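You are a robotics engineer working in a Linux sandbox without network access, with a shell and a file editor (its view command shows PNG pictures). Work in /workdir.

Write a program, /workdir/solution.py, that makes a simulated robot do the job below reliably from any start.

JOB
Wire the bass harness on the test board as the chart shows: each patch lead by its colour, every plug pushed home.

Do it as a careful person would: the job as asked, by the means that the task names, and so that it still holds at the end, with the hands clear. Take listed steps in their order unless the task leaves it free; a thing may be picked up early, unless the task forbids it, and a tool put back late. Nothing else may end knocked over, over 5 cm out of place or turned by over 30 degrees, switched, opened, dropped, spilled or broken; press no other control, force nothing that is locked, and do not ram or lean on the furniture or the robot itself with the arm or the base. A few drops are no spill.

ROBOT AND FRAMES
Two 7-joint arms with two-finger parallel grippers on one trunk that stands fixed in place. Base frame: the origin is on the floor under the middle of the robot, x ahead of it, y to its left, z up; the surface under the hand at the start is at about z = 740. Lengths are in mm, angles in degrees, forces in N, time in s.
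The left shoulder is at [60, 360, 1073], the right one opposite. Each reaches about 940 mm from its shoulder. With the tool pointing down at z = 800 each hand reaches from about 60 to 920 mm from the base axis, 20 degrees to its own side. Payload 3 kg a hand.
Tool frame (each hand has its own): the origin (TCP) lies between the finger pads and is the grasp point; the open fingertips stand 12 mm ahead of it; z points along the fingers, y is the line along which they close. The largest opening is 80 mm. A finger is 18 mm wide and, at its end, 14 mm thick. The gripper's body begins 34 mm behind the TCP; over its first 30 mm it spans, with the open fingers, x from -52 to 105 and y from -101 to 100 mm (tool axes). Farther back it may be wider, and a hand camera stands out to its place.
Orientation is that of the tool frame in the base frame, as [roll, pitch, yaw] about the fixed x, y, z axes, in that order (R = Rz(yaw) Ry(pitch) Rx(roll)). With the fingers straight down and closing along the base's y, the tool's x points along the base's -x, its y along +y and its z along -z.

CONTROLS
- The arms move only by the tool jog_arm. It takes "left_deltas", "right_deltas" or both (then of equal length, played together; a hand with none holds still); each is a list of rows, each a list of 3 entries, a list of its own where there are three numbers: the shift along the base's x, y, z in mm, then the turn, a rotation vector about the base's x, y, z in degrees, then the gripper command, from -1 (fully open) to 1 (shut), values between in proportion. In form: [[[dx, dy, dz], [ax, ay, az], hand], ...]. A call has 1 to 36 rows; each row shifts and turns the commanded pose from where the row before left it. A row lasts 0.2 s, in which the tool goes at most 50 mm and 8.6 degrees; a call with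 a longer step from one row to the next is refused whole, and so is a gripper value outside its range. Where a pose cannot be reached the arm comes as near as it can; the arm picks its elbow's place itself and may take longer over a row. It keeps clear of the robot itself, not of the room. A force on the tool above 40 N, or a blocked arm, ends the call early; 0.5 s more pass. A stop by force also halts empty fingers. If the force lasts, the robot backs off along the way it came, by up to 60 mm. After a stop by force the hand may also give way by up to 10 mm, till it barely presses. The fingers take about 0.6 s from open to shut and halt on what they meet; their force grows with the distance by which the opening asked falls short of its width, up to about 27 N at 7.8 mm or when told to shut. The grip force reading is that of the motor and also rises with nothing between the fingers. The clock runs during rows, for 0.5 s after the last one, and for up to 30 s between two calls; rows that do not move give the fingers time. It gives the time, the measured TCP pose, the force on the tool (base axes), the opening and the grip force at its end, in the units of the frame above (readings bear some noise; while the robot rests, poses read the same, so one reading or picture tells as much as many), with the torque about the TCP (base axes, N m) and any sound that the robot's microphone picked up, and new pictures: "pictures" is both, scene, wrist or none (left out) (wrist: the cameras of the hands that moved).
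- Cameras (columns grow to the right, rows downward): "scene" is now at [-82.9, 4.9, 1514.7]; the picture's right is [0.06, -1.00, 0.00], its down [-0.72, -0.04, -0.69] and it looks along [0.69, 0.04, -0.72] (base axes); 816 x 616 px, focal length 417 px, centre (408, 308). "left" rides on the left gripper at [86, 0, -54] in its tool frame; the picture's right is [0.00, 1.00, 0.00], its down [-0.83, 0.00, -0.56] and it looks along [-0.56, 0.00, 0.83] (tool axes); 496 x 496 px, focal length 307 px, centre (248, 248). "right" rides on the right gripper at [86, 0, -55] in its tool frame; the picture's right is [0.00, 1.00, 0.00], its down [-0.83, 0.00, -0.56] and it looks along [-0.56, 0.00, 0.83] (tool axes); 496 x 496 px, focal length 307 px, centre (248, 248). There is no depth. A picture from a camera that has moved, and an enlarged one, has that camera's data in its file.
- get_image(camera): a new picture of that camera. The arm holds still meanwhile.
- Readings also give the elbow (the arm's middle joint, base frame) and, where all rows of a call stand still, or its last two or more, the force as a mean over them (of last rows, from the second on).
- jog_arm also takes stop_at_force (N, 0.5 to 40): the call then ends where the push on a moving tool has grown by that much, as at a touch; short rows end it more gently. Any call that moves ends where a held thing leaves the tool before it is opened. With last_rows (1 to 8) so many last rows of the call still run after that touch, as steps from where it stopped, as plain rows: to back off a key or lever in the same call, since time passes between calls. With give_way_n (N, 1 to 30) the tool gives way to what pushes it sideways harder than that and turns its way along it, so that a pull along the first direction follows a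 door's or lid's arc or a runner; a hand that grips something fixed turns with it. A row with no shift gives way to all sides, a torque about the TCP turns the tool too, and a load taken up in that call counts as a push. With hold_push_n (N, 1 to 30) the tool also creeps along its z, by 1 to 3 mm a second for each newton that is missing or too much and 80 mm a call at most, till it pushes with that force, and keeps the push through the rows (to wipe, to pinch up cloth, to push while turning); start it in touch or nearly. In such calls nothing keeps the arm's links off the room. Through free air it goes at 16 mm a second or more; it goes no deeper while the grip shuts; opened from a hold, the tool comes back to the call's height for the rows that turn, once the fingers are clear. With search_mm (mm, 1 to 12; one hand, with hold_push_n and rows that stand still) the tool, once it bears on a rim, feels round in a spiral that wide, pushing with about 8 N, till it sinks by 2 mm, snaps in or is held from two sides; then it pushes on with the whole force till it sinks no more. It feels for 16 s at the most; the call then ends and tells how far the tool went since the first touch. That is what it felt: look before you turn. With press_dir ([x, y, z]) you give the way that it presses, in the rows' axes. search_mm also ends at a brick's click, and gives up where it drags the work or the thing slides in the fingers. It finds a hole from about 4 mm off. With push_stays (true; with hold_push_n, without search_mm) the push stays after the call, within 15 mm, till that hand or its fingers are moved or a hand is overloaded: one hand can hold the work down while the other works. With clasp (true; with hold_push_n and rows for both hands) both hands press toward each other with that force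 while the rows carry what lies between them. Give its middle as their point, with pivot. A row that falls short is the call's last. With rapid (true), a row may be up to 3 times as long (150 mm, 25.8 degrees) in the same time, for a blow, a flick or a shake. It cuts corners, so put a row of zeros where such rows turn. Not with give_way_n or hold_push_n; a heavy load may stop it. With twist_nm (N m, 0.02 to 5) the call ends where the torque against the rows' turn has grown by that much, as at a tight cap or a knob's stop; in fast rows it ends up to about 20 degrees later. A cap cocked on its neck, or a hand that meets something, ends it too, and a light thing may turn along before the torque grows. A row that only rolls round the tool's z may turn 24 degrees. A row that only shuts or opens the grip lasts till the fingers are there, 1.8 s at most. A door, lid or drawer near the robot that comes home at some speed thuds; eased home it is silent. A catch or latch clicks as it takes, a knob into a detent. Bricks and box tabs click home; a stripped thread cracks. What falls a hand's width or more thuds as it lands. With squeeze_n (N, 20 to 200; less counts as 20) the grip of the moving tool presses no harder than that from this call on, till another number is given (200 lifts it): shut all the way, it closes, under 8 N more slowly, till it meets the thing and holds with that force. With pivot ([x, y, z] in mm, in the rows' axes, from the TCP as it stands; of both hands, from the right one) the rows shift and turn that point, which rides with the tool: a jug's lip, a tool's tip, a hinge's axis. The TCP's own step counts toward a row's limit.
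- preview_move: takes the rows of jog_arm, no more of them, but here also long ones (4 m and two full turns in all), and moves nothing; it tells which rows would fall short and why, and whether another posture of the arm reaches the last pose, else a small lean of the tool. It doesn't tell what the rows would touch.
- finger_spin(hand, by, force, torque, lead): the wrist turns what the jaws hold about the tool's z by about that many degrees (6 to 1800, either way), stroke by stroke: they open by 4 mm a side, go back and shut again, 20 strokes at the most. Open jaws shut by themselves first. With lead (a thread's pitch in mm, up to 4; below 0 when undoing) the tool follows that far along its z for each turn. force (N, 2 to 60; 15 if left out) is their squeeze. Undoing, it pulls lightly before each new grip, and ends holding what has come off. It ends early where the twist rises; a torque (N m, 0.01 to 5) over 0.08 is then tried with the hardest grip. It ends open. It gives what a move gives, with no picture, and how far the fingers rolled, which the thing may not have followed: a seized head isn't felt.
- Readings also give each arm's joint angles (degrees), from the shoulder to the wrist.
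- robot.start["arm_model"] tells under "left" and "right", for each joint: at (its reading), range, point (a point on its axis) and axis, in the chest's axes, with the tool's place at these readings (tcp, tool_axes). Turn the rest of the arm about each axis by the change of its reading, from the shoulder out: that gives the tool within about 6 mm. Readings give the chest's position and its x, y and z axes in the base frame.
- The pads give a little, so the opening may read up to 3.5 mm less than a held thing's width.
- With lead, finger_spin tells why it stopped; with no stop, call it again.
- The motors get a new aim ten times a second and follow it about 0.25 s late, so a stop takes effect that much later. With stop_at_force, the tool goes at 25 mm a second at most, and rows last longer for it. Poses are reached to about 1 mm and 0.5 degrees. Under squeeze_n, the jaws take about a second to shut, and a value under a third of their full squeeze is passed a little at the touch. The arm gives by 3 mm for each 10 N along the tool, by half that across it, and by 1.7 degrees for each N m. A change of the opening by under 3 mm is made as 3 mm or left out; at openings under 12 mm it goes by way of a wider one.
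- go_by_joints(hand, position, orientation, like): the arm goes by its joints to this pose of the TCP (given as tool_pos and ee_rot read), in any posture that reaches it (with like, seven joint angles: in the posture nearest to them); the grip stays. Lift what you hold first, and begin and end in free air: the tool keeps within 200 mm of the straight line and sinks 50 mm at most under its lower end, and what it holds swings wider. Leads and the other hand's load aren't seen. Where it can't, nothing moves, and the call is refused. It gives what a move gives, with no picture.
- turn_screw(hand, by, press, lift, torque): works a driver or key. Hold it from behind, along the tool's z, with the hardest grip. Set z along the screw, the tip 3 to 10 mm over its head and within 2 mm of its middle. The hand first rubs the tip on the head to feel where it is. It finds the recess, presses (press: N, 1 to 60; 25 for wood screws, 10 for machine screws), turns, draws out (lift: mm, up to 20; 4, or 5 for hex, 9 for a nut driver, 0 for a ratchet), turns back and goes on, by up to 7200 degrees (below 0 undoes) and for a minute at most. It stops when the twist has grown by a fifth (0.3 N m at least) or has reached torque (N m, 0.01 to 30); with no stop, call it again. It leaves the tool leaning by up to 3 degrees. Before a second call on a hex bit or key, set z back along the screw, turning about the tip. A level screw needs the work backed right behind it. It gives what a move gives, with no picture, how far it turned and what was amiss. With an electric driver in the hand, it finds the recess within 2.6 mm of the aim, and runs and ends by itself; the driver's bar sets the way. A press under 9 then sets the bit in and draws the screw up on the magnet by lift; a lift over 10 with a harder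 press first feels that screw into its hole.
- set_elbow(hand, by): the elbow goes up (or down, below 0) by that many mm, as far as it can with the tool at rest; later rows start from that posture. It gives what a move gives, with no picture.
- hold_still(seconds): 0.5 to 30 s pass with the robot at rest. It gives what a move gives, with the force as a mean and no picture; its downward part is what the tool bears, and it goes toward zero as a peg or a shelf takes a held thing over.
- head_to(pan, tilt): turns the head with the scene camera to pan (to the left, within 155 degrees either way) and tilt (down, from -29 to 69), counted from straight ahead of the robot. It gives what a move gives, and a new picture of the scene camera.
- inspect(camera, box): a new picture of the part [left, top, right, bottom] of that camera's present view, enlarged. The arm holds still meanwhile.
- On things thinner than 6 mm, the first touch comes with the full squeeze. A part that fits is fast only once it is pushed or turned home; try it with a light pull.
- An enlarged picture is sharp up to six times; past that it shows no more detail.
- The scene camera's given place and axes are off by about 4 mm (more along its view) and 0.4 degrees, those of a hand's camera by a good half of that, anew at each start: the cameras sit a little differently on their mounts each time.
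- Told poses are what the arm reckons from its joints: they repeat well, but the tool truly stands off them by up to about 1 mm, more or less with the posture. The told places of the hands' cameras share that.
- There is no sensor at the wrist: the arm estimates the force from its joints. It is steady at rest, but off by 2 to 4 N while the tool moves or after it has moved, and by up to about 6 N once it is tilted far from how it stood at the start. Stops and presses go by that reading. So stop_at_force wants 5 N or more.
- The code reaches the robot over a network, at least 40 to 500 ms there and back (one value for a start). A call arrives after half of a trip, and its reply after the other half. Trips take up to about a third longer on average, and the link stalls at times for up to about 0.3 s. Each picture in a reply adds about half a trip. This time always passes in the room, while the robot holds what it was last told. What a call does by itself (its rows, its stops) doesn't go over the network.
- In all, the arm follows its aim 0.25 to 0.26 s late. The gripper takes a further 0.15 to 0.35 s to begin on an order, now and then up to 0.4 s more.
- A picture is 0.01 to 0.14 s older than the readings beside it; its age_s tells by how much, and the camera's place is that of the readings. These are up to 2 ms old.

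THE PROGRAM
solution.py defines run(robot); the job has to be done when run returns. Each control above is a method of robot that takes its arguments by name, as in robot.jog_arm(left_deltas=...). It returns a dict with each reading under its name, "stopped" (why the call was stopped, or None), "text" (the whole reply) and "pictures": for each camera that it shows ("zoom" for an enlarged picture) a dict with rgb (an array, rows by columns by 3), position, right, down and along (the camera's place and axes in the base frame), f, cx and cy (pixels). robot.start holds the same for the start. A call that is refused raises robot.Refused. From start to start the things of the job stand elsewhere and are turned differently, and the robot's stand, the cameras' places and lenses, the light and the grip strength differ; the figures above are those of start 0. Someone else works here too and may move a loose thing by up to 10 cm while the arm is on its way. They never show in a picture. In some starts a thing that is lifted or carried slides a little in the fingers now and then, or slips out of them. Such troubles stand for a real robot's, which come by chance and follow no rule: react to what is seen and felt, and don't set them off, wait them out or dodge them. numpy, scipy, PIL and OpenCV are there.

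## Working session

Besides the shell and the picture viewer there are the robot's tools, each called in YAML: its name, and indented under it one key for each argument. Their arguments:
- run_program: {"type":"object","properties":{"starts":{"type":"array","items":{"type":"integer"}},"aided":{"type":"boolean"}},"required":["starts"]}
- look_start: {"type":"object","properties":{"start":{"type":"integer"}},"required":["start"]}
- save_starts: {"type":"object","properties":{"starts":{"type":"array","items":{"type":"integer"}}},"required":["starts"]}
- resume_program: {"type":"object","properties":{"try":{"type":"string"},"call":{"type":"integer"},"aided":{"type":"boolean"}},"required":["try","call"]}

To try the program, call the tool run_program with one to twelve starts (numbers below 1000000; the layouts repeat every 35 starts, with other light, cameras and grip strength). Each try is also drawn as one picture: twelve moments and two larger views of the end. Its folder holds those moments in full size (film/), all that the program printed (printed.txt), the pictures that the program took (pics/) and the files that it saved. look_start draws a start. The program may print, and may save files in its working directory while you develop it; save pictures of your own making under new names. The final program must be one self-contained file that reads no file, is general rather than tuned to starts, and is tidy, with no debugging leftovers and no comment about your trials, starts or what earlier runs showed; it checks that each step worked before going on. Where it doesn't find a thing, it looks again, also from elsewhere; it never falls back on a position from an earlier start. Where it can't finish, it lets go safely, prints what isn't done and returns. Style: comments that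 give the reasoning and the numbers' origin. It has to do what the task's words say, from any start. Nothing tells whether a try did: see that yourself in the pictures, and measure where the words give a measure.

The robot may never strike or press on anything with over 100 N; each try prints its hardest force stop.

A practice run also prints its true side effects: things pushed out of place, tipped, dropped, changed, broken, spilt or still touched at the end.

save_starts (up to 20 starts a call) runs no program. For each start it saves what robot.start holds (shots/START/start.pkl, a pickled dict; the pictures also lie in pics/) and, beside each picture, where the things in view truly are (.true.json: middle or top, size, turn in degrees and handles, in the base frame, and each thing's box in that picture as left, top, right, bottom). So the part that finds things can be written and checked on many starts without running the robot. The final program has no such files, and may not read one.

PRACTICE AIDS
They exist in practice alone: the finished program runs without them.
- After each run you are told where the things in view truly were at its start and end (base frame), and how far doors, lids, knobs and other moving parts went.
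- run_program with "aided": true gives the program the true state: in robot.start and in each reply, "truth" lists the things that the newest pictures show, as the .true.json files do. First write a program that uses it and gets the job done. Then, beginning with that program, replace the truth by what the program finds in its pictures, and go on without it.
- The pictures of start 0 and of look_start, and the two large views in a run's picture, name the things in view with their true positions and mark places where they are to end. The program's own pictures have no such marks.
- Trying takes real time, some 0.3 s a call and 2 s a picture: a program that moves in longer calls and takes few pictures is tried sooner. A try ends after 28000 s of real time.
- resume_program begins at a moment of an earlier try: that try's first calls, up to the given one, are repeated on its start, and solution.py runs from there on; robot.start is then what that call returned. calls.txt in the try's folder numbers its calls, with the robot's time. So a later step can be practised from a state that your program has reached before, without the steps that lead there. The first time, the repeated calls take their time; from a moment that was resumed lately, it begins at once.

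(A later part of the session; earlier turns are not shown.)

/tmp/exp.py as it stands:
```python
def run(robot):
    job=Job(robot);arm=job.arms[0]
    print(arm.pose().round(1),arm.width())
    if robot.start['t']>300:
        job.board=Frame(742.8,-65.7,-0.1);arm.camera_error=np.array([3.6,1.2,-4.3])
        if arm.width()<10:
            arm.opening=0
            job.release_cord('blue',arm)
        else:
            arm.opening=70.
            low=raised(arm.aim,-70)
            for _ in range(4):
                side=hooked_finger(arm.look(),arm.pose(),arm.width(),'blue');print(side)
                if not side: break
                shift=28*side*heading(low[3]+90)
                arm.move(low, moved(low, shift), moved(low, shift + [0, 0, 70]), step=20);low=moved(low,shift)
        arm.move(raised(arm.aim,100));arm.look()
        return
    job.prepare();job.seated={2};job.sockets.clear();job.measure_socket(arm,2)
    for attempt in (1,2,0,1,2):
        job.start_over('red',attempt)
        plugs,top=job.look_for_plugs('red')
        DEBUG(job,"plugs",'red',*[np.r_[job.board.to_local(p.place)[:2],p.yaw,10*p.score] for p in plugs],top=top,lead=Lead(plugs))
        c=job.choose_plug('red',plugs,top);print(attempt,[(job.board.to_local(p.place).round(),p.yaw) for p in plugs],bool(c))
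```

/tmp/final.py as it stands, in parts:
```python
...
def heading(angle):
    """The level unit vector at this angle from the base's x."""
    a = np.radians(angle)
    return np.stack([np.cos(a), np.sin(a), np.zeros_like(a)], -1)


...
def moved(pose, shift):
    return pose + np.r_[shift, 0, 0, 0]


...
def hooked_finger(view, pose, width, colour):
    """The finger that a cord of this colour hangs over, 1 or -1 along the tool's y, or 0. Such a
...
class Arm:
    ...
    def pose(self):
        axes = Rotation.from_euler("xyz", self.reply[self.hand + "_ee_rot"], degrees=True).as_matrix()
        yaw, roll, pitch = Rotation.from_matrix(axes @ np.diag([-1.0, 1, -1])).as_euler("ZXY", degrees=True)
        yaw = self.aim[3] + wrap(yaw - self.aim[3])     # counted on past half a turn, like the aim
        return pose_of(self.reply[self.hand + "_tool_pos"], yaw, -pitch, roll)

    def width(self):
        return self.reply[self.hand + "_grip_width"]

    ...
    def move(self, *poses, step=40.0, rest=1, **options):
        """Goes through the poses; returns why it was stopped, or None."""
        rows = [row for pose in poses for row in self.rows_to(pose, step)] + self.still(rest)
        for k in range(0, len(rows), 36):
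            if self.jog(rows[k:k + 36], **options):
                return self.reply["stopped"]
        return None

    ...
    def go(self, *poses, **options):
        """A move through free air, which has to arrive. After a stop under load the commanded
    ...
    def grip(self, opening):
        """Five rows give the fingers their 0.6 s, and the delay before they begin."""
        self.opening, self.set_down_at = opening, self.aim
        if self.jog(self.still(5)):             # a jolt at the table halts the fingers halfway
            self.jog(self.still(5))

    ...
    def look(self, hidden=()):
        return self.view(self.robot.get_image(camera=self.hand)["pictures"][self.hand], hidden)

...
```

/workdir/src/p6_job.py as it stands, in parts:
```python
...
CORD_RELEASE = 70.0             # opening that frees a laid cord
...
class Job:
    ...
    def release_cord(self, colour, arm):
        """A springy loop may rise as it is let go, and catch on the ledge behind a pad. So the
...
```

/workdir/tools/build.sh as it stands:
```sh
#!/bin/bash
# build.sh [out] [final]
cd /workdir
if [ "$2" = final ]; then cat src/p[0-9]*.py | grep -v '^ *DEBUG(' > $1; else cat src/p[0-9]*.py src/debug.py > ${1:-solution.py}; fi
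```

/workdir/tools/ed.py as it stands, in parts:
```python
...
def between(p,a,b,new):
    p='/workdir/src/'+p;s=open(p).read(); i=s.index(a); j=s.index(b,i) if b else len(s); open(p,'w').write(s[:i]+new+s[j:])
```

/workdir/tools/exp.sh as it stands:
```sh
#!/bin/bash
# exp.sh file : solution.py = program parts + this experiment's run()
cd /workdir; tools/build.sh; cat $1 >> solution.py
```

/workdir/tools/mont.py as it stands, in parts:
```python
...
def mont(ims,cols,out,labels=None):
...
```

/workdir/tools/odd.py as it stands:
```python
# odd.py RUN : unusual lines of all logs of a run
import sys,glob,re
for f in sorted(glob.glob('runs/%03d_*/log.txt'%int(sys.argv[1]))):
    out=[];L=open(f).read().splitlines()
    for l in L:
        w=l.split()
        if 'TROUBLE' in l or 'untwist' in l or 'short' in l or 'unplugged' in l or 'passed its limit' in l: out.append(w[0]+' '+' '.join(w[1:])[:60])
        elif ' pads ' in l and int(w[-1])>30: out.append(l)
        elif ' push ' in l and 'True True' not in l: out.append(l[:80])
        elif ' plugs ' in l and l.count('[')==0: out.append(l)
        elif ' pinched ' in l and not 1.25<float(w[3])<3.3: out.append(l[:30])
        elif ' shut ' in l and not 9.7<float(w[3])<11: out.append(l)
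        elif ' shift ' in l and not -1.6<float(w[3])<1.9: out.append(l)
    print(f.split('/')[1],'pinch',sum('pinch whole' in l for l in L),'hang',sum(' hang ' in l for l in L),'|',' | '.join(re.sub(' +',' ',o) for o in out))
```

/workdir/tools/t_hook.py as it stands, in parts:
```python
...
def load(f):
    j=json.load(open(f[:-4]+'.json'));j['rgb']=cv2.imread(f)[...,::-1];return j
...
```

resume_program:
  try: "028_start194"
  call: 164

```text
start 194: the program ran to its end; ended at 404 s after 9 calls; force stops 0; side effects: none; picture: runs/030_start194/film.png
truly, at the start (base frame, mm): red patch lead middle [681.0, 298.0, 743.0]; red plug middle [772.0, 347.0, 746.0], turned -72.0 degrees; red plug middle [783.0, 311.0, 746.0], turned -72.0 degrees; white patch lead middle [577.0, -265.0, 743.0]; white plug middle [681.0, -243.0, 746.0], turned -89.0 degrees; white plug middle [682.0, -281.0, 746.0], turned -89.0 degrees; blue patch lead middle [825.0, 166.0, 770.0]; blue plug middle [915.0, 168.0, 746.0], turned -94.0 degrees; blue plug middle [913.0, 131.0, 746.0], turned -94.0 degrees; green patch lead middle [825.0, -479.0, 743.0]; green plug middle [915.0, -424.0, 746.0], turned -69.0 degrees; green plug middle [929.0, -459.0, 746.0], turned -69.0 degrees
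truly, at the end (base frame, mm): red patch lead middle [639.0, 69.0, 761.0]; white patch lead middle [633.0, 10.0, 761.0]; blue patch lead middle [487.0, 289.0, 758.0]; blue plug middle [573.0, 298.0, 747.0], turned -76.0 degrees; blue plug middle [590.0, 269.0, 746.0], turned -77.0 degrees; green patch lead middle [825.0, -479.0, 743.0]; green plug middle [929.0, -459.0, 746.0], turned -69.0 degrees
[ 5.637e+02  2.790e+02  8.361e+02  9.010e+01 -2.000e-01 -1.000e-01] 69.9
1
1
1
0
```

resume_program:
  try: "028_start209"
  call: 94

```text
start 209: the program crashed; ended at 243 s after 19 calls; force stops 0; side effects: none; picture: runs/031_start209/film.png
truly, at the start (base frame, mm): red patch lead middle [791.0, 262.0, 743.0]; red plug middle [862.0, 268.0, 746.0], turned -55.0 degrees; red plug middle [884.0, 237.0, 746.0], turned -55.0 degrees; white patch lead middle [532.0, -382.0, 743.0]; white plug middle [615.0, -317.0, 746.0], turned -62.0 degrees; white plug middle [633.0, -350.0, 746.0], turned -62.0 degrees; blue patch lead middle [625.0, 252.0, 743.0]; blue plug middle [703.0, 325.0, 746.0], turned -58.0 degrees; blue plug middle [723.0, 293.0, 746.0], turned -58.0 degrees; green patch lead middle [769.0, -327.0, 743.0]; green plug middle [874.0, -343.0, 746.0], turned -109.0 degrees; green plug middle [862.0, -379.0, 746.0], turned -109.0 degrees
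truly, at the end (base frame, mm): red patch lead middle [563.0, 77.0, 753.0]; red plug middle [587.0, 160.0, 746.0], turned 10.0 degrees; red plug middle [679.0, 39.0, 780.0], turned -90.0 degrees; white patch lead middle [532.0, -382.0, 743.0]; white plug middle [615.0, -317.0, 746.0], turned -62.0 degrees; white plug middle [633.0, -350.0, 746.0], turned -62.0 degrees; blue patch lead middle [486.0, -166.0, 745.0]; blue plug middle [592.0, -130.0, 746.0], turned -89.0 degrees; blue plug middle [587.0, -199.0, 746.0], turned -87.0 degrees; green patch lead middle [769.0, -327.0, 743.0]; wiring chart middle [897.0, -19.0, 873.0], turned -93.0 degrees
[ 6.169e+02  1.526e+02  8.587e+02  1.000e-01 -2.070e+01 -4.000e-01] 79.6
Traceback (most recent call last):
  File "solution.py", line 1751, in run
    job.prepare();job.seated={2};job.sockets.clear();job.measure_socket(arm,2)
                                                     ~~~~~~~~~~~~~~~~~~^^^^^^^
  File "solution.py", line 1086, in measure_socket
    raise Failed(f"socket {socket + 1} doesn't show")
<run_path>.Failed: socket 3 doesn't show
```

```bash
cd /workdir && python3 - <<'EOF'
import sys,glob,cv2
sys.path.insert(0,'tools');from mont import mont
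fs=[]
for r in ('029','030'):
    g=sorted(glob.glob('runs/%s_start194/pics/*_left.png'%r));g=[f for f in g if int(f.split('/')[-1][:3])>=196];fs+=g
print(fs)
mont([cv2.resize(cv2.imread(f),(380,380)) for f in fs[-8:]],4,'v/a.png',[f[5:].replace('/pics','') for f in fs[-8:]])
EOF
sed -i 's/job.sockets.clear();job.measure_socket(arm,2)/job.sockets[arm.hand,2]=socket_place(job.board,2)+[0.1,0.3,0.5]/' /tmp/exp.py; tools/exp.sh /tmp/exp.py
```

```text
['runs/029_start194/pics/202_left.png', 'runs/029_start194/pics/204_left.png', 'runs/030_start194/pics/203_left.png', 'runs/030_start194/pics/205_left.png', 'runs/030_start194/pics/207_left.png', 'runs/030_start194/pics/209_left.png', 'runs/030_start194/pics/212_left.png']
```

View /workdir/v/a.png

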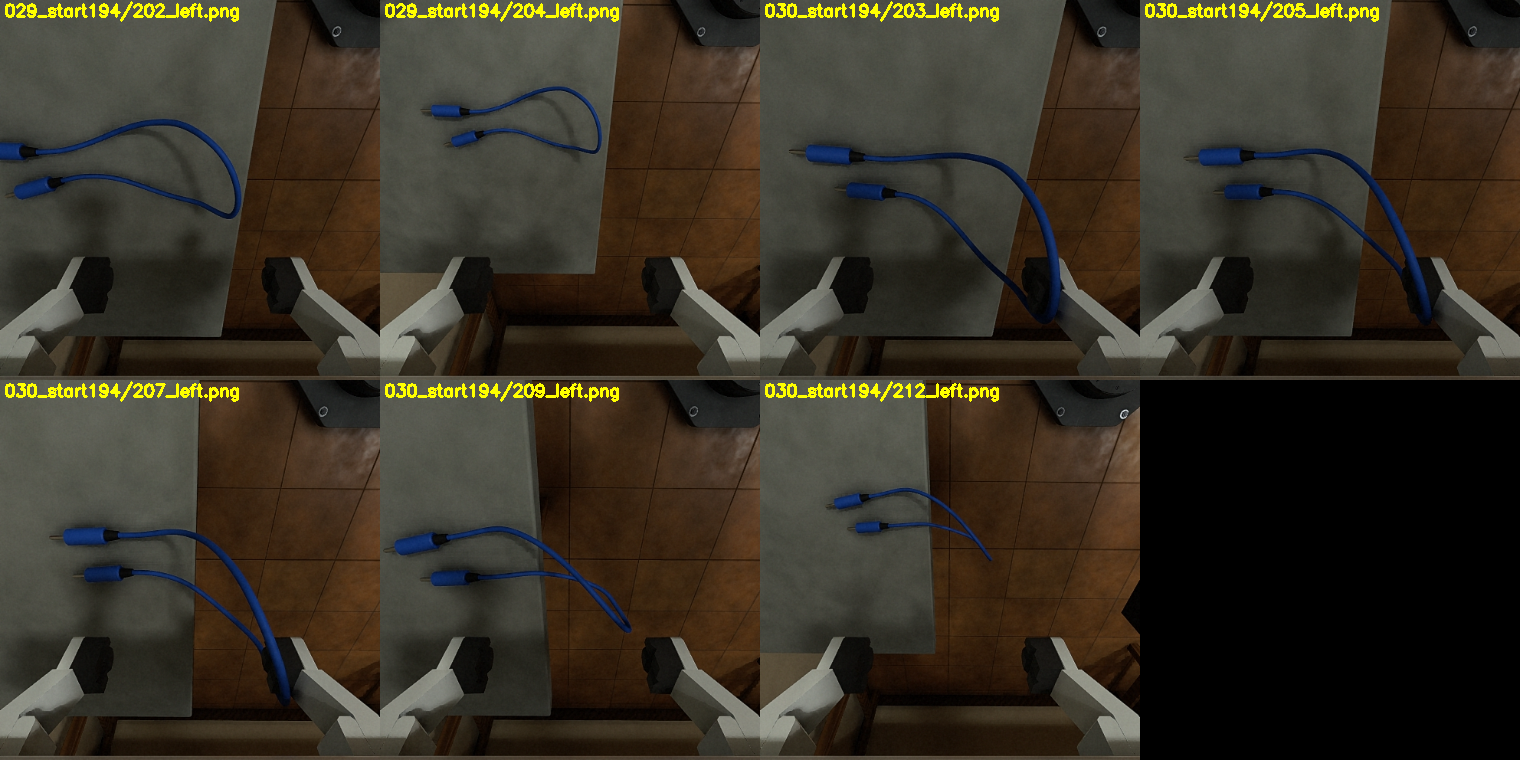

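resume_program:
  try: "028_start209"
  call: 94

```text
start 209: the program ran to its end; ended at 598 s after 149 calls; force stops 0; side effects: none; picture: runs/032_start209/film.png
truly, at the start (base frame, mm): red patch lead middle [791.0, 262.0, 743.0]; red plug middle [862.0, 268.0, 746.0], turned -55.0 degrees; red plug middle [884.0, 237.0, 746.0], turned -55.0 degrees; white patch lead middle [532.0, -382.0, 743.0]; white plug middle [615.0, -317.0, 746.0], turned -62.0 degrees; white plug middle [633.0, -350.0, 746.0], turned -62.0 degrees; blue patch lead middle [625.0, 252.0, 743.0]; blue plug middle [703.0, 325.0, 746.0], turned -58.0 degrees; blue plug middle [723.0, 293.0, 746.0], turned -58.0 degrees; green patch lead middle [769.0, -327.0, 743.0]; green plug middle [874.0, -343.0, 746.0], turned -109.0 degrees; green plug middle [862.0, -379.0, 746.0], turned -109.0 degrees
truly, at the end (base frame, mm): red patch lead middle [541.0, 97.0, 759.0]; red plug middle [532.0, 149.0, 746.0], turned 41.0 degrees; red plug middle [679.0, 39.0, 780.0], turned -90.0 degrees; white patch lead middle [532.0, -382.0, 743.0]; white plug middle [615.0, -317.0, 746.0], turned -62.0 degrees; white plug middle [633.0, -350.0, 746.0], turned -62.0 degrees; blue patch lead middle [486.0, -166.0, 745.0]; blue plug middle [592.0, -130.0, 746.0], turned -89.0 degrees; blue plug middle [587.0, -199.0, 746.0], turned -87.0 degrees; green patch lead middle [769.0, -327.0, 743.0]; wiring chart middle [897.0, -19.0, 873.0], turned -93.0 degrees
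[ 6.171e+02  1.524e+02  8.589e+02  1.000e-01 -2.070e+01 -4.000e-01] 79.6
1 [(array([-149.,  168.,    6.]), -54.0)] True
2 [(array([-158.,  167.,    6.]), -52.0)] True
0 [(array([-144.,  167.,    6.]), -76.0)] True
1 [(array([-149.,  166.,    6.]), -60.0)] True
2 [(array([-159.,  165.,    6.]), -50.0)] True
```

```bash
cd /workdir && sed -i 's/low=raised(arm.aim,-70)/low=raised(arm.aim,-81)/' /tmp/exp.py; tools/exp.sh /tmp/exp.py
```

```text
(no output)
```

resume_program:
  try: "028_start194"
  call: 164

```text
start 194: the program ran to its end; ended at 405 s after 10 calls; force stops 1, the hardest at 40 N; side effects: blue patch lead is still touched; picture: runs/033_start194/film.png
truly, at the start (base frame, mm): red patch lead middle [681.0, 298.0, 743.0]; red plug middle [772.0, 347.0, 746.0], turned -72.0 degrees; red plug middle [783.0, 311.0, 746.0], turned -72.0 degrees; white patch lead middle [577.0, -265.0, 743.0]; white plug middle [681.0, -243.0, 746.0], turned -89.0 degrees; white plug middle [682.0, -281.0, 746.0], turned -89.0 degrees; blue patch lead middle [825.0, 166.0, 770.0]; blue plug middle [915.0, 168.0, 746.0], turned -94.0 degrees; blue plug middle [913.0, 131.0, 746.0], turned -94.0 degrees; green patch lead middle [825.0, -479.0, 743.0]; green plug middle [915.0, -424.0, 746.0], turned -69.0 degrees; green plug middle [929.0, -459.0, 746.0], turned -69.0 degrees
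truly, at the end (base frame, mm): red patch lead middle [639.0, 69.0, 761.0]; white patch lead middle [633.0, 10.0, 761.0]; blue patch lead middle [406.0, 279.0, 862.0]; blue plug middle [368.0, 308.0, 783.0], turned -62.0 degrees; blue plug middle [413.0, 271.0, 741.0], turned -50.0 degrees; green patch lead middle [825.0, -479.0, 743.0]; green plug middle [929.0, -459.0, 746.0], turned -69.0 degrees
[ 5.637e+02  2.790e+02  8.361e+02  9.010e+01 -2.000e-01 -1.000e-01] 69.9
1
1
1
1
```

```bash
cd /workdir && cat runs/033_start194/log.txt | cut -c1-200; sed -i 's/low=raised(arm.aim,-81)/low=raised(arm.aim,-70)/; s/shift=28\*side\*heading(low\[3\]+90)/shift=60*side*heading(low[3]+90)/; s/for _ in range(4):/for _ in range(2):/; s/arm.move(low, moved(low, shift), moved(low, shift + \[0, 0, 70\]), step=20)/arm.move(low,step=20);arm.look();arm.move(moved(low,shift\/2),step=20);arm.look();arm.move(moved(low, shift),step=20);arm.look();arm.move(moved(low, shift + [0, 0, 70]), step=20)/' /tmp/exp.py; tools/exp.sh /tmp/exp.py
```

```text
1    pads [110, 6]
2    pads [109, 6]
3    pads [108, 6]
4    stop None 11 6 (left hand): the force on the tool passed its limit at 40  N (the readings are from after the stop); the commanded pose
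5    pads [119, 6]
```

resume_program:
  try: "028_start194"
  call: 164

```text
start 194: the program ran to its end; ended at 402 s after 11 calls; force stops 0; side effects: none; picture: runs/034_start194/film.png
truly, at the start (base frame, mm): red patch lead middle [681.0, 298.0, 743.0]; red plug middle [772.0, 347.0, 746.0], turned -72.0 degrees; red plug middle [783.0, 311.0, 746.0], turned -72.0 degrees; white patch lead middle [577.0, -265.0, 743.0]; white plug middle [681.0, -243.0, 746.0], turned -89.0 degrees; white plug middle [682.0, -281.0, 746.0], turned -89.0 degrees; blue patch lead middle [825.0, 166.0, 770.0]; blue plug middle [915.0, 168.0, 746.0], turned -94.0 degrees; blue plug middle [913.0, 131.0, 746.0], turned -94.0 degrees; green patch lead middle [825.0, -479.0, 743.0]; green plug middle [915.0, -424.0, 746.0], turned -69.0 degrees; green plug middle [929.0, -459.0, 746.0], turned -69.0 degrees
truly, at the end (base frame, mm): red patch lead middle [639.0, 69.0, 761.0]; white patch lead middle [633.0, 10.0, 761.0]; blue patch lead middle [551.0, 279.0, 757.0]; blue plug middle [646.0, 286.0, 746.0], turned -82.0 degrees; blue plug middle [649.0, 261.0, 746.0], turned -97.0 degrees; green patch lead middle [825.0, -479.0, 743.0]; green plug middle [929.0, -459.0, 746.0], turned -69.0 degrees
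[ 5.637e+02  2.790e+02  8.361e+02  9.010e+01 -2.000e-01 -1.000e-01] 69.9
1
0
```

```bash
cd /workdir && cat > tools/last.py <<'EOF'
# last.py RUNFOLDER hand from cols size : the hand's pictures from this number on
import sys,glob,cv2
sys.path.insert(0,'tools');from mont import mont
fs=[f for f in sorted(glob.glob('runs/%s*/pics/*_%s.png'%tuple(sys.argv[1:3]))) if int(f.split('/')[-1][:3])>=int(sys.argv[3])]
z=int(sys.argv[5]);mont([cv2.resize(cv2.imread(f),(z,z)) for f in fs],int(sys.argv[4]),'v/a.png',[f[5:].replace('/pics','') for f in fs])
EOF
python3 tools/last.py 034 left 196 5 300
```

```text
(no output)
```

View /workdir/v/a.png

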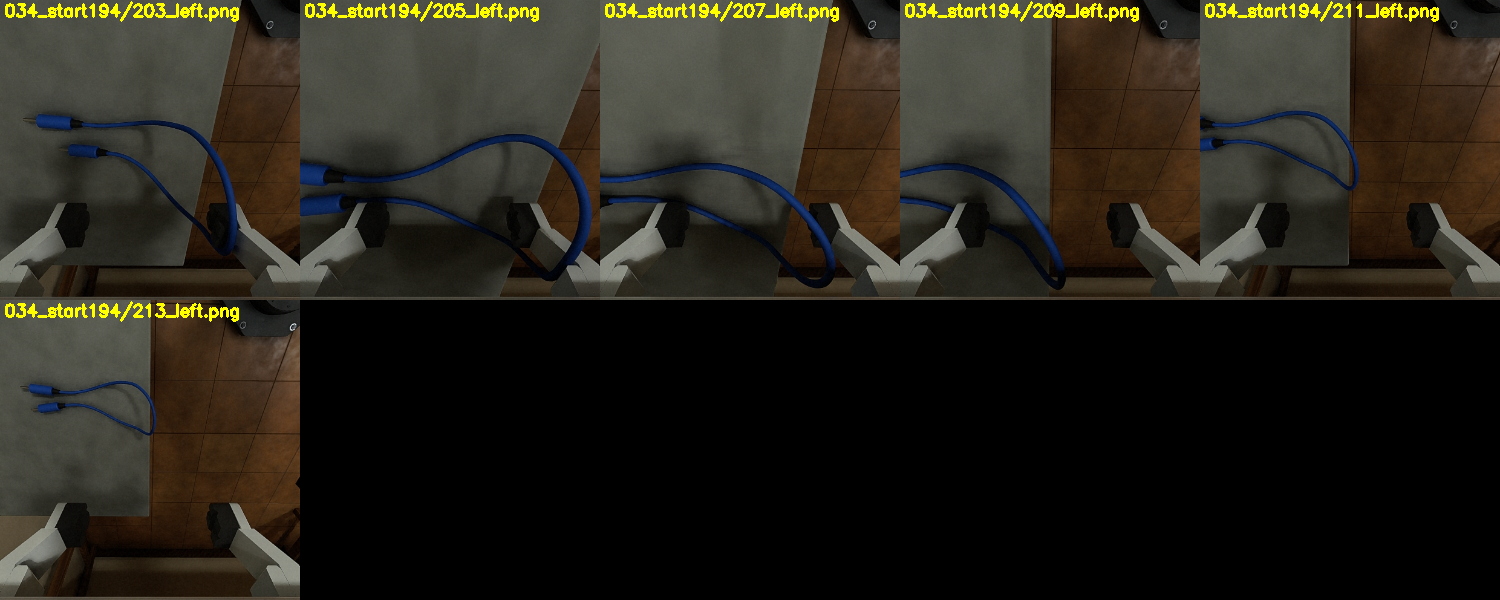

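```bash
cd /workdir && cat > /tmp/e1.py <<'EOF'
import sys; sys.path.insert(0,'tools')
from ed import *
between('p6_job.py','    def release_cord','    def lay_by_plug','''    def release_cord(self, colour, arm):
        """A springy loop may rise as it is let go, and catch on the ledge behind a pad. So the
        fingers open wide, move a little on into the loop, and are looked at when they have risen.
        One that bears the cord goes down again and draws out from under it. Going down bows the
        cord by some 30 mm, so the rear finger has that much farther to go."""
        forward = heading(self.board.yaw)
        low, shift = arm.aim, 15 * forward
        arm.grip(CORD_RELEASE)
        for _ in range(3):
            arm.move(low, moved(low, shift), moved(low, shift + [0, 0, 70]), step=20)
            side = hooked_finger(arm.look(), arm.pose(), arm.width(), colour)
            if not side:
                break
            low, shift = moved(low, shift), 43 * side * heading(low[3] + 90) - 17 * forward

''')
EOF
python3 /tmp/e1.py; tools/build.sh /tmp/final.py final; python3 tools/lint.py /tmp/final.py; awk 'length>110' /tmp/final.py; tools/build.sh; grep -c "def run" solution.py
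```

```text
unused globals []
unused defs ['__init__', '__init__', '__init__', '__init__']
unused attrs set()
unknown attrs set()
1
```

run_program:
  starts: [229,264,222,244,226,207,208,184,195,175,176,177]

```text
start 229: the program ran to its end; ended at 591 s after 264 calls; force stops 0; side effects: none; picture: runs/035_start229/film.png
truly, at the start (base frame, mm): red patch lead middle [681.0, 298.0, 743.0]; red plug middle [772.0, 348.0, 746.0], turned -72.0 degrees; red plug middle [783.0, 312.0, 746.0], turned -72.0 degrees; white patch lead middle [577.0, -265.0, 743.0]; white plug middle [681.0, -243.0, 746.0], turned -89.0 degrees; white plug middle [682.0, -281.0, 746.0], turned -89.0 degrees; blue patch lead middle [825.0, 167.0, 770.0]; blue plug middle [915.0, 169.0, 746.0], turned -94.0 degrees; blue plug middle [912.0, 131.0, 746.0], turned -94.0 degrees; green patch lead middle [825.0, -479.0, 743.0]; green plug middle [916.0, -423.0, 746.0], turned -69.0 degrees; green plug middle [929.0, -459.0, 746.0], turned -69.0 degrees
truly, at the end (base frame, mm): red patch lead middle [638.0, 71.0, 762.0]; red plug middle [729.0, 153.0, 780.0], turned -90.0 degrees; red plug middle [729.0, -11.0, 780.0], turned -90.0 degrees; white patch lead middle [632.0, 9.0, 764.0]; blue patch lead middle [636.0, -147.0, 761.0]; blue plug middle [732.0, -195.0, 780.0], turned 90.0 degrees; blue plug middle [731.0, -83.0, 780.0], turned 90.0 degrees; green patch lead middle [637.0, -200.0, 762.0]; green plug middle [732.0, -119.0, 780.0], turned -90.0 degrees; green plug middle [732.0, -283.0, 780.0], turned -90.0 degrees
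All eight plugs are home.

start 264: the program ran to its end; ended at 639 s after 291 calls; force stops 0; side effects: none; picture: runs/035_start264/film.png
truly, at the start (base frame, mm): red patch lead middle [681.0, 298.0, 743.0]; red plug middle [772.0, 347.0, 746.0], turned -72.0 degrees; red plug middle [783.0, 311.0, 746.0], turned -72.0 degrees; white patch lead middle [577.0, -265.0, 743.0]; white plug middle [681.0, -243.0, 746.0], turned -89.0 degrees; white plug middle [682.0, -281.0, 746.0], turned -89.0 degrees; blue patch lead middle [825.0, 166.0, 770.0]; blue plug middle [915.0, 168.0, 746.0], turned -94.0 degrees; blue plug middle [913.0, 131.0, 746.0], turned -94.0 degrees; green patch lead middle [825.0, -479.0, 743.0]; green plug middle [915.0, -424.0, 746.0], turned -69.0 degrees; green plug middle [929.0, -459.0, 746.0], turned -69.0 degrees
truly, at the end (base frame, mm): red patch lead middle [638.0, 71.0, 761.0]; red plug middle [729.0, 153.0, 780.0], turned -89.0 degrees; red plug middle [729.0, -11.0, 780.0], turned -90.0 degrees; white patch lead middle [632.0, 9.0, 763.0]; white plug middle [731.0, -47.0, 780.0], turned 90.0 degrees; white plug middle [731.0, 65.0, 780.0], turned 90.0 degrees; blue patch lead middle [637.0, -133.0, 761.0]; blue plug middle [731.0, -83.0, 780.0], turned -90.0 degrees; blue plug middle [731.0, -195.0, 780.0], turned -90.0 degrees; green patch lead middle [637.0, -202.0, 761.0]; green plug middle [731.0, -119.0, 780.0], turned -90.0 degrees; green plug middle [731.0, -283.0, 780.0], turned -90.0 degrees
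All eight plugs are home.

start 222: the program ran to its end; ended at 674 s after 293 calls; force stops 0; side effects: none; picture: runs/035_start222/film.png
truly, at the start (base frame, mm): red patch lead middle [639.0, 285.0, 743.0]; red plug middle [729.0, 336.0, 746.0], turned -71.0 degrees; red plug middle [742.0, 300.0, 746.0], turned -71.0 degrees; white patch lead middle [564.0, -427.0, 743.0]; white plug middle [669.0, -411.0, 746.0], turned -91.0 degrees; white plug middle [668.0, -449.0, 746.0], turned -91.0 degrees; blue patch lead middle [751.0, 76.0, 797.0]; blue plug middle [829.0, 102.0, 746.0], turned -88.0 degrees; blue plug middle [830.0, 64.0, 746.0], turned -88.0 degrees; green patch lead middle [729.0, -494.0, 743.0]; green plug middle [832.0, -527.0, 746.0], turned -126.0 degrees; green plug middle [810.0, -558.0, 746.0], turned -126.0 degrees
truly, at the end (base frame, mm): red patch lead middle [588.0, 23.0, 762.0]; red plug middle [679.0, 103.0, 780.0], turned -90.0 degrees; red plug middle [679.0, -61.0, 780.0], turned -90.0 degrees; white patch lead middle [583.0, -39.0, 762.0]; white plug middle [682.0, -97.0, 780.0], turned 90.0 degrees; white plug middle [681.0, 15.0, 780.0], turned 90.0 degrees; blue patch lead middle [585.0, -185.0, 764.0]; blue plug middle [682.0, -133.0, 780.0], turned -90.0 degrees; blue plug middle [682.0, -245.0, 780.0], turned -90.0 degrees; green patch lead middle [589.0, -255.0, 760.0]; green plug middle [682.0, -169.0, 780.0], turned -90.0 degrees; green plug middle [682.0, -333.0, 780.0], turned -90.0 degrees
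Trying again: the blue plug sits badly in the fingers.
All eight plugs are home.

start 244: the program ran to its end; ended at 677 s after 282 calls; force stops 0; side effects: none; picture: runs/035_start244/film.png
truly, at the start (base frame, mm): red patch lead middle [791.0, 262.0, 743.0]; red plug middle [862.0, 268.0, 746.0], turned -55.0 degrees; red plug middle [884.0, 237.0, 746.0], turned -55.0 degrees; white patch lead middle [532.0, -382.0, 743.0]; white plug middle [615.0, -316.0, 746.0], turned -62.0 degrees; white plug middle [633.0, -350.0, 746.0], turned -62.0 degrees; blue patch lead middle [625.0, 253.0, 743.0]; blue plug middle [703.0, 325.0, 746.0], turned -58.0 degrees; blue plug middle [723.0, 293.0, 746.0], turned -58.0 degrees; green patch lead middle [769.0, -327.0, 743.0]; green plug middle [874.0, -343.0, 746.0], turned -109.0 degrees; green plug middle [862.0, -379.0, 746.0], turned -109.0 degrees; wiring chart middle [897.0, -19.0, 873.0], turned -93.0 degrees
truly, at the end (base frame, mm): red patch lead middle [593.0, 135.0, 762.0]; red plug middle [679.0, 203.0, 780.0], turned -90.0 degrees; red plug middle [679.0, 39.0, 780.0], turned -90.0 degrees; white patch lead middle [581.0, 60.0, 767.0]; white plug middle [681.0, 3.0, 780.0], turned 90.0 degrees; white plug middle [681.0, 115.0, 780.0], turned 90.0 degrees; blue patch lead middle [582.0, -88.0, 761.0]; blue plug middle [681.0, -33.0, 780.0], turned -90.0 degrees; blue plug middle [681.0, -145.0, 780.0], turned -90.0 degrees; green patch lead middle [588.0, -151.0, 761.0]; green plug middle [681.0, -69.0, 780.0], turned -90.0 degrees; green plug middle [682.0, -233.0, 780.0], turned -90.0 degrees
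All eight plugs are home.

start 226: the program ran to its end; ended at 803 s after 359 calls; force stops 0; side effects: none; picture: runs/035_start226/film.png
truly, at the start (base frame, mm): red patch lead middle [658.0, 343.0, 743.0]; red plug middle [761.0, 348.0, 746.0], turned -98.0 degrees; red plug middle [756.0, 310.0, 746.0], turned -98.0 degrees; white patch lead middle [691.0, -391.0, 743.0]; white plug middle [795.0, -381.0, 746.0], turned -126.0 degrees; white plug middle [773.0, -412.0, 746.0], turned -126.0 degrees; blue patch lead middle [720.0, 179.0, 743.0]; blue plug middle [823.0, 204.0, 746.0], turned -87.0 degrees; blue plug middle [826.0, 167.0, 746.0], turned -87.0 degrees; green patch lead middle [513.0, -508.0, 743.0]; green plug middle [614.0, -476.0, 746.0], turned -83.0 degrees; green plug middle [618.0, -514.0, 746.0], turned -83.0 degrees; wiring chart middle [856.0, -80.0, 873.0], turned -84.0 degrees
truly, at the end (base frame, mm): red patch lead middle [538.0, 20.0, 763.0]; red plug middle [629.0, -61.0, 780.0], turned 90.0 degrees; red plug middle [629.0, 103.0, 780.0], turned 90.0 degrees; white patch lead middle [538.0, -48.0, 763.0]; white plug middle [631.0, 15.0, 780.0], turned -90.0 degrees; white plug middle [632.0, -97.0, 780.0], turned 114.0 degrees; blue patch lead middle [533.0, -196.0, 761.0]; blue plug middle [632.0, -133.0, 780.0], turned -90.0 degrees; blue plug middle [632.0, -245.0, 780.0], turned -90.0 degrees; green patch lead middle [537.0, -250.0, 765.0]; green plug middle [631.0, -169.0, 780.0], turned -90.0 degrees; green plug middle [632.0, -333.0, 780.0], turned -90.0 degrees
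All eight plugs are home.

start 207: the program ran to its end; ended at 658 s after 293 calls; force stops 0; side effects: none; picture: runs/035_start207/film.png
truly, at the start (base frame, mm): red patch lead middle [785.0, 278.0, 745.0]; red plug middle [877.0, 301.0, 746.0], turned -88.0 degrees; red plug middle [878.0, 263.0, 746.0], turned -88.0 degrees; white patch lead middle [676.0, -401.0, 743.0]; white plug middle [775.0, -364.0, 746.0], turned -80.0 degrees; white plug middle [782.0, -401.0, 746.0], turned -79.0 degrees; blue patch lead middle [621.0, 306.0, 743.0]; blue plug middle [725.0, 289.0, 746.0], turned -110.0 degrees; blue plug middle [713.0, 253.0, 746.0], turned -110.0 degrees; green patch lead middle [618.0, -491.0, 743.0]; green plug middle [717.0, -454.0, 746.0], turned -80.0 degrees; green plug middle [724.0, -492.0, 746.0], turned -80.0 degrees
truly, at the end (base frame, mm): red patch lead middle [641.0, 74.0, 763.0]; red plug middle [729.0, 153.0, 780.0], turned -90.0 degrees; red plug middle [729.0, -11.0, 780.0], turned -90.0 degrees; white patch lead middle [630.0, 9.0, 770.0]; white plug middle [732.0, -47.0, 780.0], turned 90.0 degrees; white plug middle [731.0, 65.0, 780.0], turned 90.0 degrees; blue patch lead middle [632.0, -140.0, 762.0]; blue plug middle [732.0, -195.0, 780.0], turned 90.0 degrees; blue plug middle [731.0, -83.0, 780.0], turned 90.0 degrees; green patch lead middle [637.0, -200.0, 763.0]; green plug middle [732.0, -119.0, 780.0], turned -90.0 degrees; green plug middle [732.0, -283.0, 780.0], turned -90.0 degrees
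All eight plugs are home.

start 208: the program ran to its end; ended at 592 s after 274 calls; force stops 0; side effects: none; picture: runs/035_start208/film.png
truly, at the start (base frame, mm): red patch lead middle [609.0, 473.0, 743.0]; red plug middle [713.0, 474.0, 746.0], turned -100.0 degrees; red plug middle [706.0, 436.0, 746.0], turned -100.0 degrees; white patch lead middle [573.0, -270.0, 743.0]; white plug middle [679.0, -275.0, 746.0], turned -103.0 degrees; white plug middle [670.0, -312.0, 746.0], turned -103.0 degrees; blue patch lead middle [543.0, 321.0, 743.0]; blue plug middle [649.0, 313.0, 746.0], turned -105.0 degrees; blue plug middle [639.0, 276.0, 746.0], turned -105.0 degrees; green patch lead middle [719.0, -375.0, 743.0]; green plug middle [825.0, -376.0, 746.0], turned -101.0 degrees; green plug middle [818.0, -413.0, 746.0], turned -101.0 degrees; wiring chart middle [903.0, 91.0, 873.0], turned -87.0 degrees
truly, at the end (base frame, mm): red patch lead middle [588.0, 171.0, 763.0]; red plug middle [679.0, 89.0, 780.0], turned 90.0 degrees; red plug middle [679.0, 253.0, 780.0], turned 90.0 degrees; white patch lead middle [583.0, 112.0, 760.0]; white plug middle [681.0, 165.0, 780.0], turned -90.0 degrees; white plug middle [681.0, 53.0, 780.0], turned -90.0 degrees; blue patch lead middle [582.0, -39.0, 765.0]; blue plug middle [681.0, -95.0, 780.0], turned 90.0 degrees; blue plug middle [681.0, 17.0, 780.0], turned 90.0 degrees; green patch lead middle [587.0, -101.0, 767.0]; green plug middle [681.0, -19.0, 780.0], turned -90.0 degrees; green plug middle [682.0, -183.0, 780.0], turned -90.0 degrees
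All eight plugs are home.

start 184: the program ran to its end; ended at 608 s after 273 calls; force stops 0; side effects: none; picture: runs/035_start184/film.png
truly, at the start (base frame, mm): red patch lead middle [560.0, 365.0, 744.0]; red plug middle [647.0, 421.0, 746.0], turned -69.0 degrees; red plug middle [661.0, 385.0, 746.0], turned -67.0 degrees; white patch lead middle [772.0, -350.0, 743.0]; white plug middle [843.0, -271.0, 746.0], turned -53.0 degrees; white plug middle [867.0, -301.0, 746.0], turned -52.0 degrees; blue patch lead middle [520.0, 361.0, 744.0]; blue plug middle [621.0, 327.0, 746.0], turned -119.0 degrees; blue plug middle [600.0, 294.0, 746.0], turned -119.0 degrees; green patch lead middle [619.0, -486.0, 743.0]; green plug middle [714.0, -439.0, 746.0], turned -74.0 degrees; green plug middle [725.0, -476.0, 746.0], turned -74.0 degrees
truly, at the end (base frame, mm): red patch lead middle [588.0, 125.0, 762.0]; red plug middle [679.0, 39.0, 780.0], turned -90.0 degrees; white patch lead middle [582.0, 59.0, 763.0]; white plug middle [681.0, 3.0, 780.0], turned 90.0 degrees; blue patch lead middle [583.0, -94.0, 762.0]; blue plug middle [681.0, -33.0, 780.0], turned -90.0 degrees; blue plug middle [681.0, -145.0, 780.0], turned -90.0 degrees; green patch lead middle [586.0, -151.0, 769.0]; green plug middle [682.0, -233.0, 780.0], turned 90.0 degrees; green plug middle [681.0, -69.0, 780.0], turned 90.0 degrees
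All eight plugs are home.

start 195: the program ran to its end; ended at 649 s after 299 calls; force stops 0; side effects: none; picture: runs/035_start195/film.png
truly, at the start (base frame, mm): red patch lead middle [463.0, 419.0, 743.0]; red plug middle [571.0, 431.0, 746.0], turned -90.0 degrees; red plug middle [557.0, 399.0, 746.0], turned -86.0 degrees; white patch lead middle [632.0, -364.0, 743.0]; white plug middle [718.0, -303.0, 746.0], turned -65.0 degrees; white plug middle [734.0, -337.0, 746.0], turned -65.0 degrees; blue patch lead middle [424.0, 376.0, 744.0]; blue plug middle [521.0, 350.0, 746.0], turned -119.0 degrees; blue plug middle [514.0, 311.0, 746.0], turned -118.0 degrees; green patch lead middle [550.0, -357.0, 744.0]; green plug middle [656.0, -358.0, 746.0], turned -102.0 degrees; green plug middle [648.0, -396.0, 746.0], turned -101.0 degrees
truly, at the end (base frame, mm): red patch lead middle [487.0, 171.0, 765.0]; red plug middle [579.0, 89.0, 780.0], turned 90.0 degrees; red plug middle [579.0, 253.0, 780.0], turned 90.0 degrees; white patch lead middle [481.0, 110.0, 766.0]; white plug middle [581.0, 53.0, 780.0], turned 90.0 degrees; white plug middle [581.0, 165.0, 780.0], turned 90.0 degrees; blue patch lead middle [484.0, -39.0, 758.0]; blue plug middle [581.0, 17.0, 780.0], turned -90.0 degrees; blue plug middle [581.0, -95.0, 780.0], turned -90.0 degrees; green patch lead middle [488.0, -100.0, 762.0]; green plug middle [581.0, -19.0, 780.0], turned -90.0 degrees; green plug middle [582.0, -183.0, 780.0], turned -90.0 degrees
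All eight plugs are home.

start 175: the program ran to its end; ended at 621 s after 285 calls; force stops 0; side effects: none; picture: runs/035_start175/film.png
truly, at the start (base frame, mm): red patch lead middle [743.0, 343.0, 743.0]; red plug middle [844.0, 365.0, 746.0], turned -88.0 degrees; red plug middle [845.0, 327.0, 746.0], turned -88.0 degrees; white patch lead middle [571.0, -263.0, 743.0]; white plug middle [677.0, -262.0, 746.0], turned -100.0 degrees; white plug middle [670.0, -299.0, 746.0], turned -100.0 degrees; blue patch lead middle [652.0, 321.0, 744.0]; blue plug middle [742.0, 379.0, 746.0], turned -68.0 degrees; blue plug middle [756.0, 344.0, 746.0], turned -66.0 degrees; green patch lead middle [563.0, -330.0, 743.0]; green plug middle [668.0, -338.0, 746.0], turned -105.0 degrees; green plug middle [659.0, -375.0, 746.0], turned -105.0 degrees
truly, at the end (base frame, mm): red patch lead middle [588.0, 171.0, 760.0]; red plug middle [679.0, 253.0, 780.0], turned -90.0 degrees; red plug middle [679.0, 89.0, 780.0], turned -90.0 degrees; white patch lead middle [583.0, 110.0, 760.0]; white plug middle [681.0, 165.0, 780.0], turned -90.0 degrees; white plug middle [681.0, 53.0, 780.0], turned -90.0 degrees; blue patch lead middle [583.0, -35.0, 760.0]; blue plug middle [681.0, 17.0, 780.0], turned -90.0 degrees; blue plug middle [681.0, -95.0, 780.0], turned -90.0 degrees; green patch lead middle [587.0, -101.0, 762.0]; green plug middle [681.0, -19.0, 780.0], turned -90.0 degrees; green plug middle [681.0, -183.0, 780.0], turned -90.0 degrees
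All eight plugs are home.

start 176: the program ran to its end; ended at 674 s after 305 calls; force stops 0; side effects: none; picture: runs/035_start176/film.png
truly, at the start (base frame, mm): red patch lead middle [791.0, 385.0, 743.0]; red plug middle [894.0, 377.0, 746.0], turned -105.0 degrees; red plug middle [884.0, 340.0, 746.0], turned -105.0 degrees; white patch lead middle [811.0, -430.0, 743.0]; white plug middle [886.0, -359.0, 746.0], turned -57.0 degrees; white plug middle [906.0, -391.0, 746.0], turned -57.0 degrees; blue patch lead middle [684.0, 274.0, 743.0]; blue plug middle [788.0, 295.0, 746.0], turned -89.0 degrees; blue plug middle [789.0, 257.0, 746.0], turned -89.0 degrees; green patch lead middle [641.0, -420.0, 743.0]; green plug middle [741.0, -455.0, 746.0], turned -120.0 degrees; green plug middle [723.0, -488.0, 746.0], turned -120.0 degrees
truly, at the end (base frame, mm): red patch lead middle [637.0, 71.0, 766.0]; white patch lead middle [632.0, 9.0, 769.0]; white plug middle [731.0, -47.0, 780.0], turned 90.0 degrees; white plug middle [731.0, 65.0, 780.0], turned 90.0 degrees; blue patch lead middle [632.0, -140.0, 761.0]; blue plug middle [731.0, -83.0, 780.0], turned -90.0 degrees; blue plug middle [731.0, -195.0, 780.0], turned -90.0 degrees; green patch lead middle [638.0, -198.0, 762.0]; green plug middle [731.0, -119.0, 780.0], turned -90.0 degrees; green plug middle [731.0, -283.0, 780.0], turned -90.0 degrees
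All eight plugs are home.

start 177: the program ran to its end; ended at 583 s after 279 calls; force stops 1, the hardest at 40 N; side effects: none; picture: runs/035_start177/film.png
truly, at the start (base frame, mm): red patch lead middle [638.0, 317.0, 743.0]; red plug middle [741.0, 332.0, 746.0], turned -92.0 degrees; red plug middle [739.0, 294.0, 746.0], turned -92.0 degrees; white patch lead middle [584.0, -365.0, 743.0]; white plug middle [681.0, -408.0, 746.0], turned -125.0 degrees; white plug middle [659.0, -440.0, 746.0], turned -125.0 degrees; blue patch lead middle [529.0, 128.0, 743.0]; blue plug middle [635.0, 138.0, 746.0], turned -95.0 degrees; blue plug middle [631.0, 100.0, 746.0], turned -95.0 degrees; green patch lead middle [656.0, -522.0, 743.0]; green plug middle [762.0, -512.0, 746.0], turned -95.0 degrees; green plug middle [758.0, -550.0, 746.0], turned -95.0 degrees
truly, at the end (base frame, mm): red patch lead middle [589.0, 21.0, 758.0]; red plug middle [679.0, 103.0, 780.0], turned -90.0 degrees; red plug middle [679.0, -61.0, 780.0], turned -90.0 degrees; white patch lead middle [584.0, -41.0, 757.0]; white plug middle [681.0, 15.0, 780.0], turned -90.0 degrees; white plug middle [681.0, -97.0, 780.0], turned -90.0 degrees; blue patch lead middle [583.0, -188.0, 759.0]; blue plug middle [682.0, -133.0, 780.0], turned -90.0 degrees; blue plug middle [682.0, -245.0, 780.0], turned -90.0 degrees; green patch lead middle [587.0, -250.0, 763.0]; green plug middle [682.0, -169.0, 780.0], turned -90.0 degrees; green plug middle [682.0, -333.0, 780.0], turned -90.0 degrees
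Trying again: the fingers came down on something.
All eight plugs are home.
```

```bash
cd /workdir; cp -r src src_035; python3 tools/odd.py 35 | cut -c1-420; python3 - <<'EOF'
import sys,glob,cv2,pickle
sys.path.insert(0,'tools');from mont import mont
ims=[];n=[]
for r,k in (('035_start226',-2),('028_start187',-1)):
    f=sorted(glob.glob('runs/%s/h*_check.pkl'%r))[k];d=pickle.load(open(f,'rb'));ims.append(cv2.resize(d['rgb'][...,::-1],(700,700)));n.append(f)
mont(ims,2,'v/a.png',n)
EOF
```

```text
Traceback (most recent call last):
  File "/workdir/tools/odd.py", line 8, in <module>
    elif ' pads ' in l and int(w[-1])>30: out.append(l)
                           ~~~^^^^^^^
ValueError: invalid literal for int() with base 10: '2]'
```

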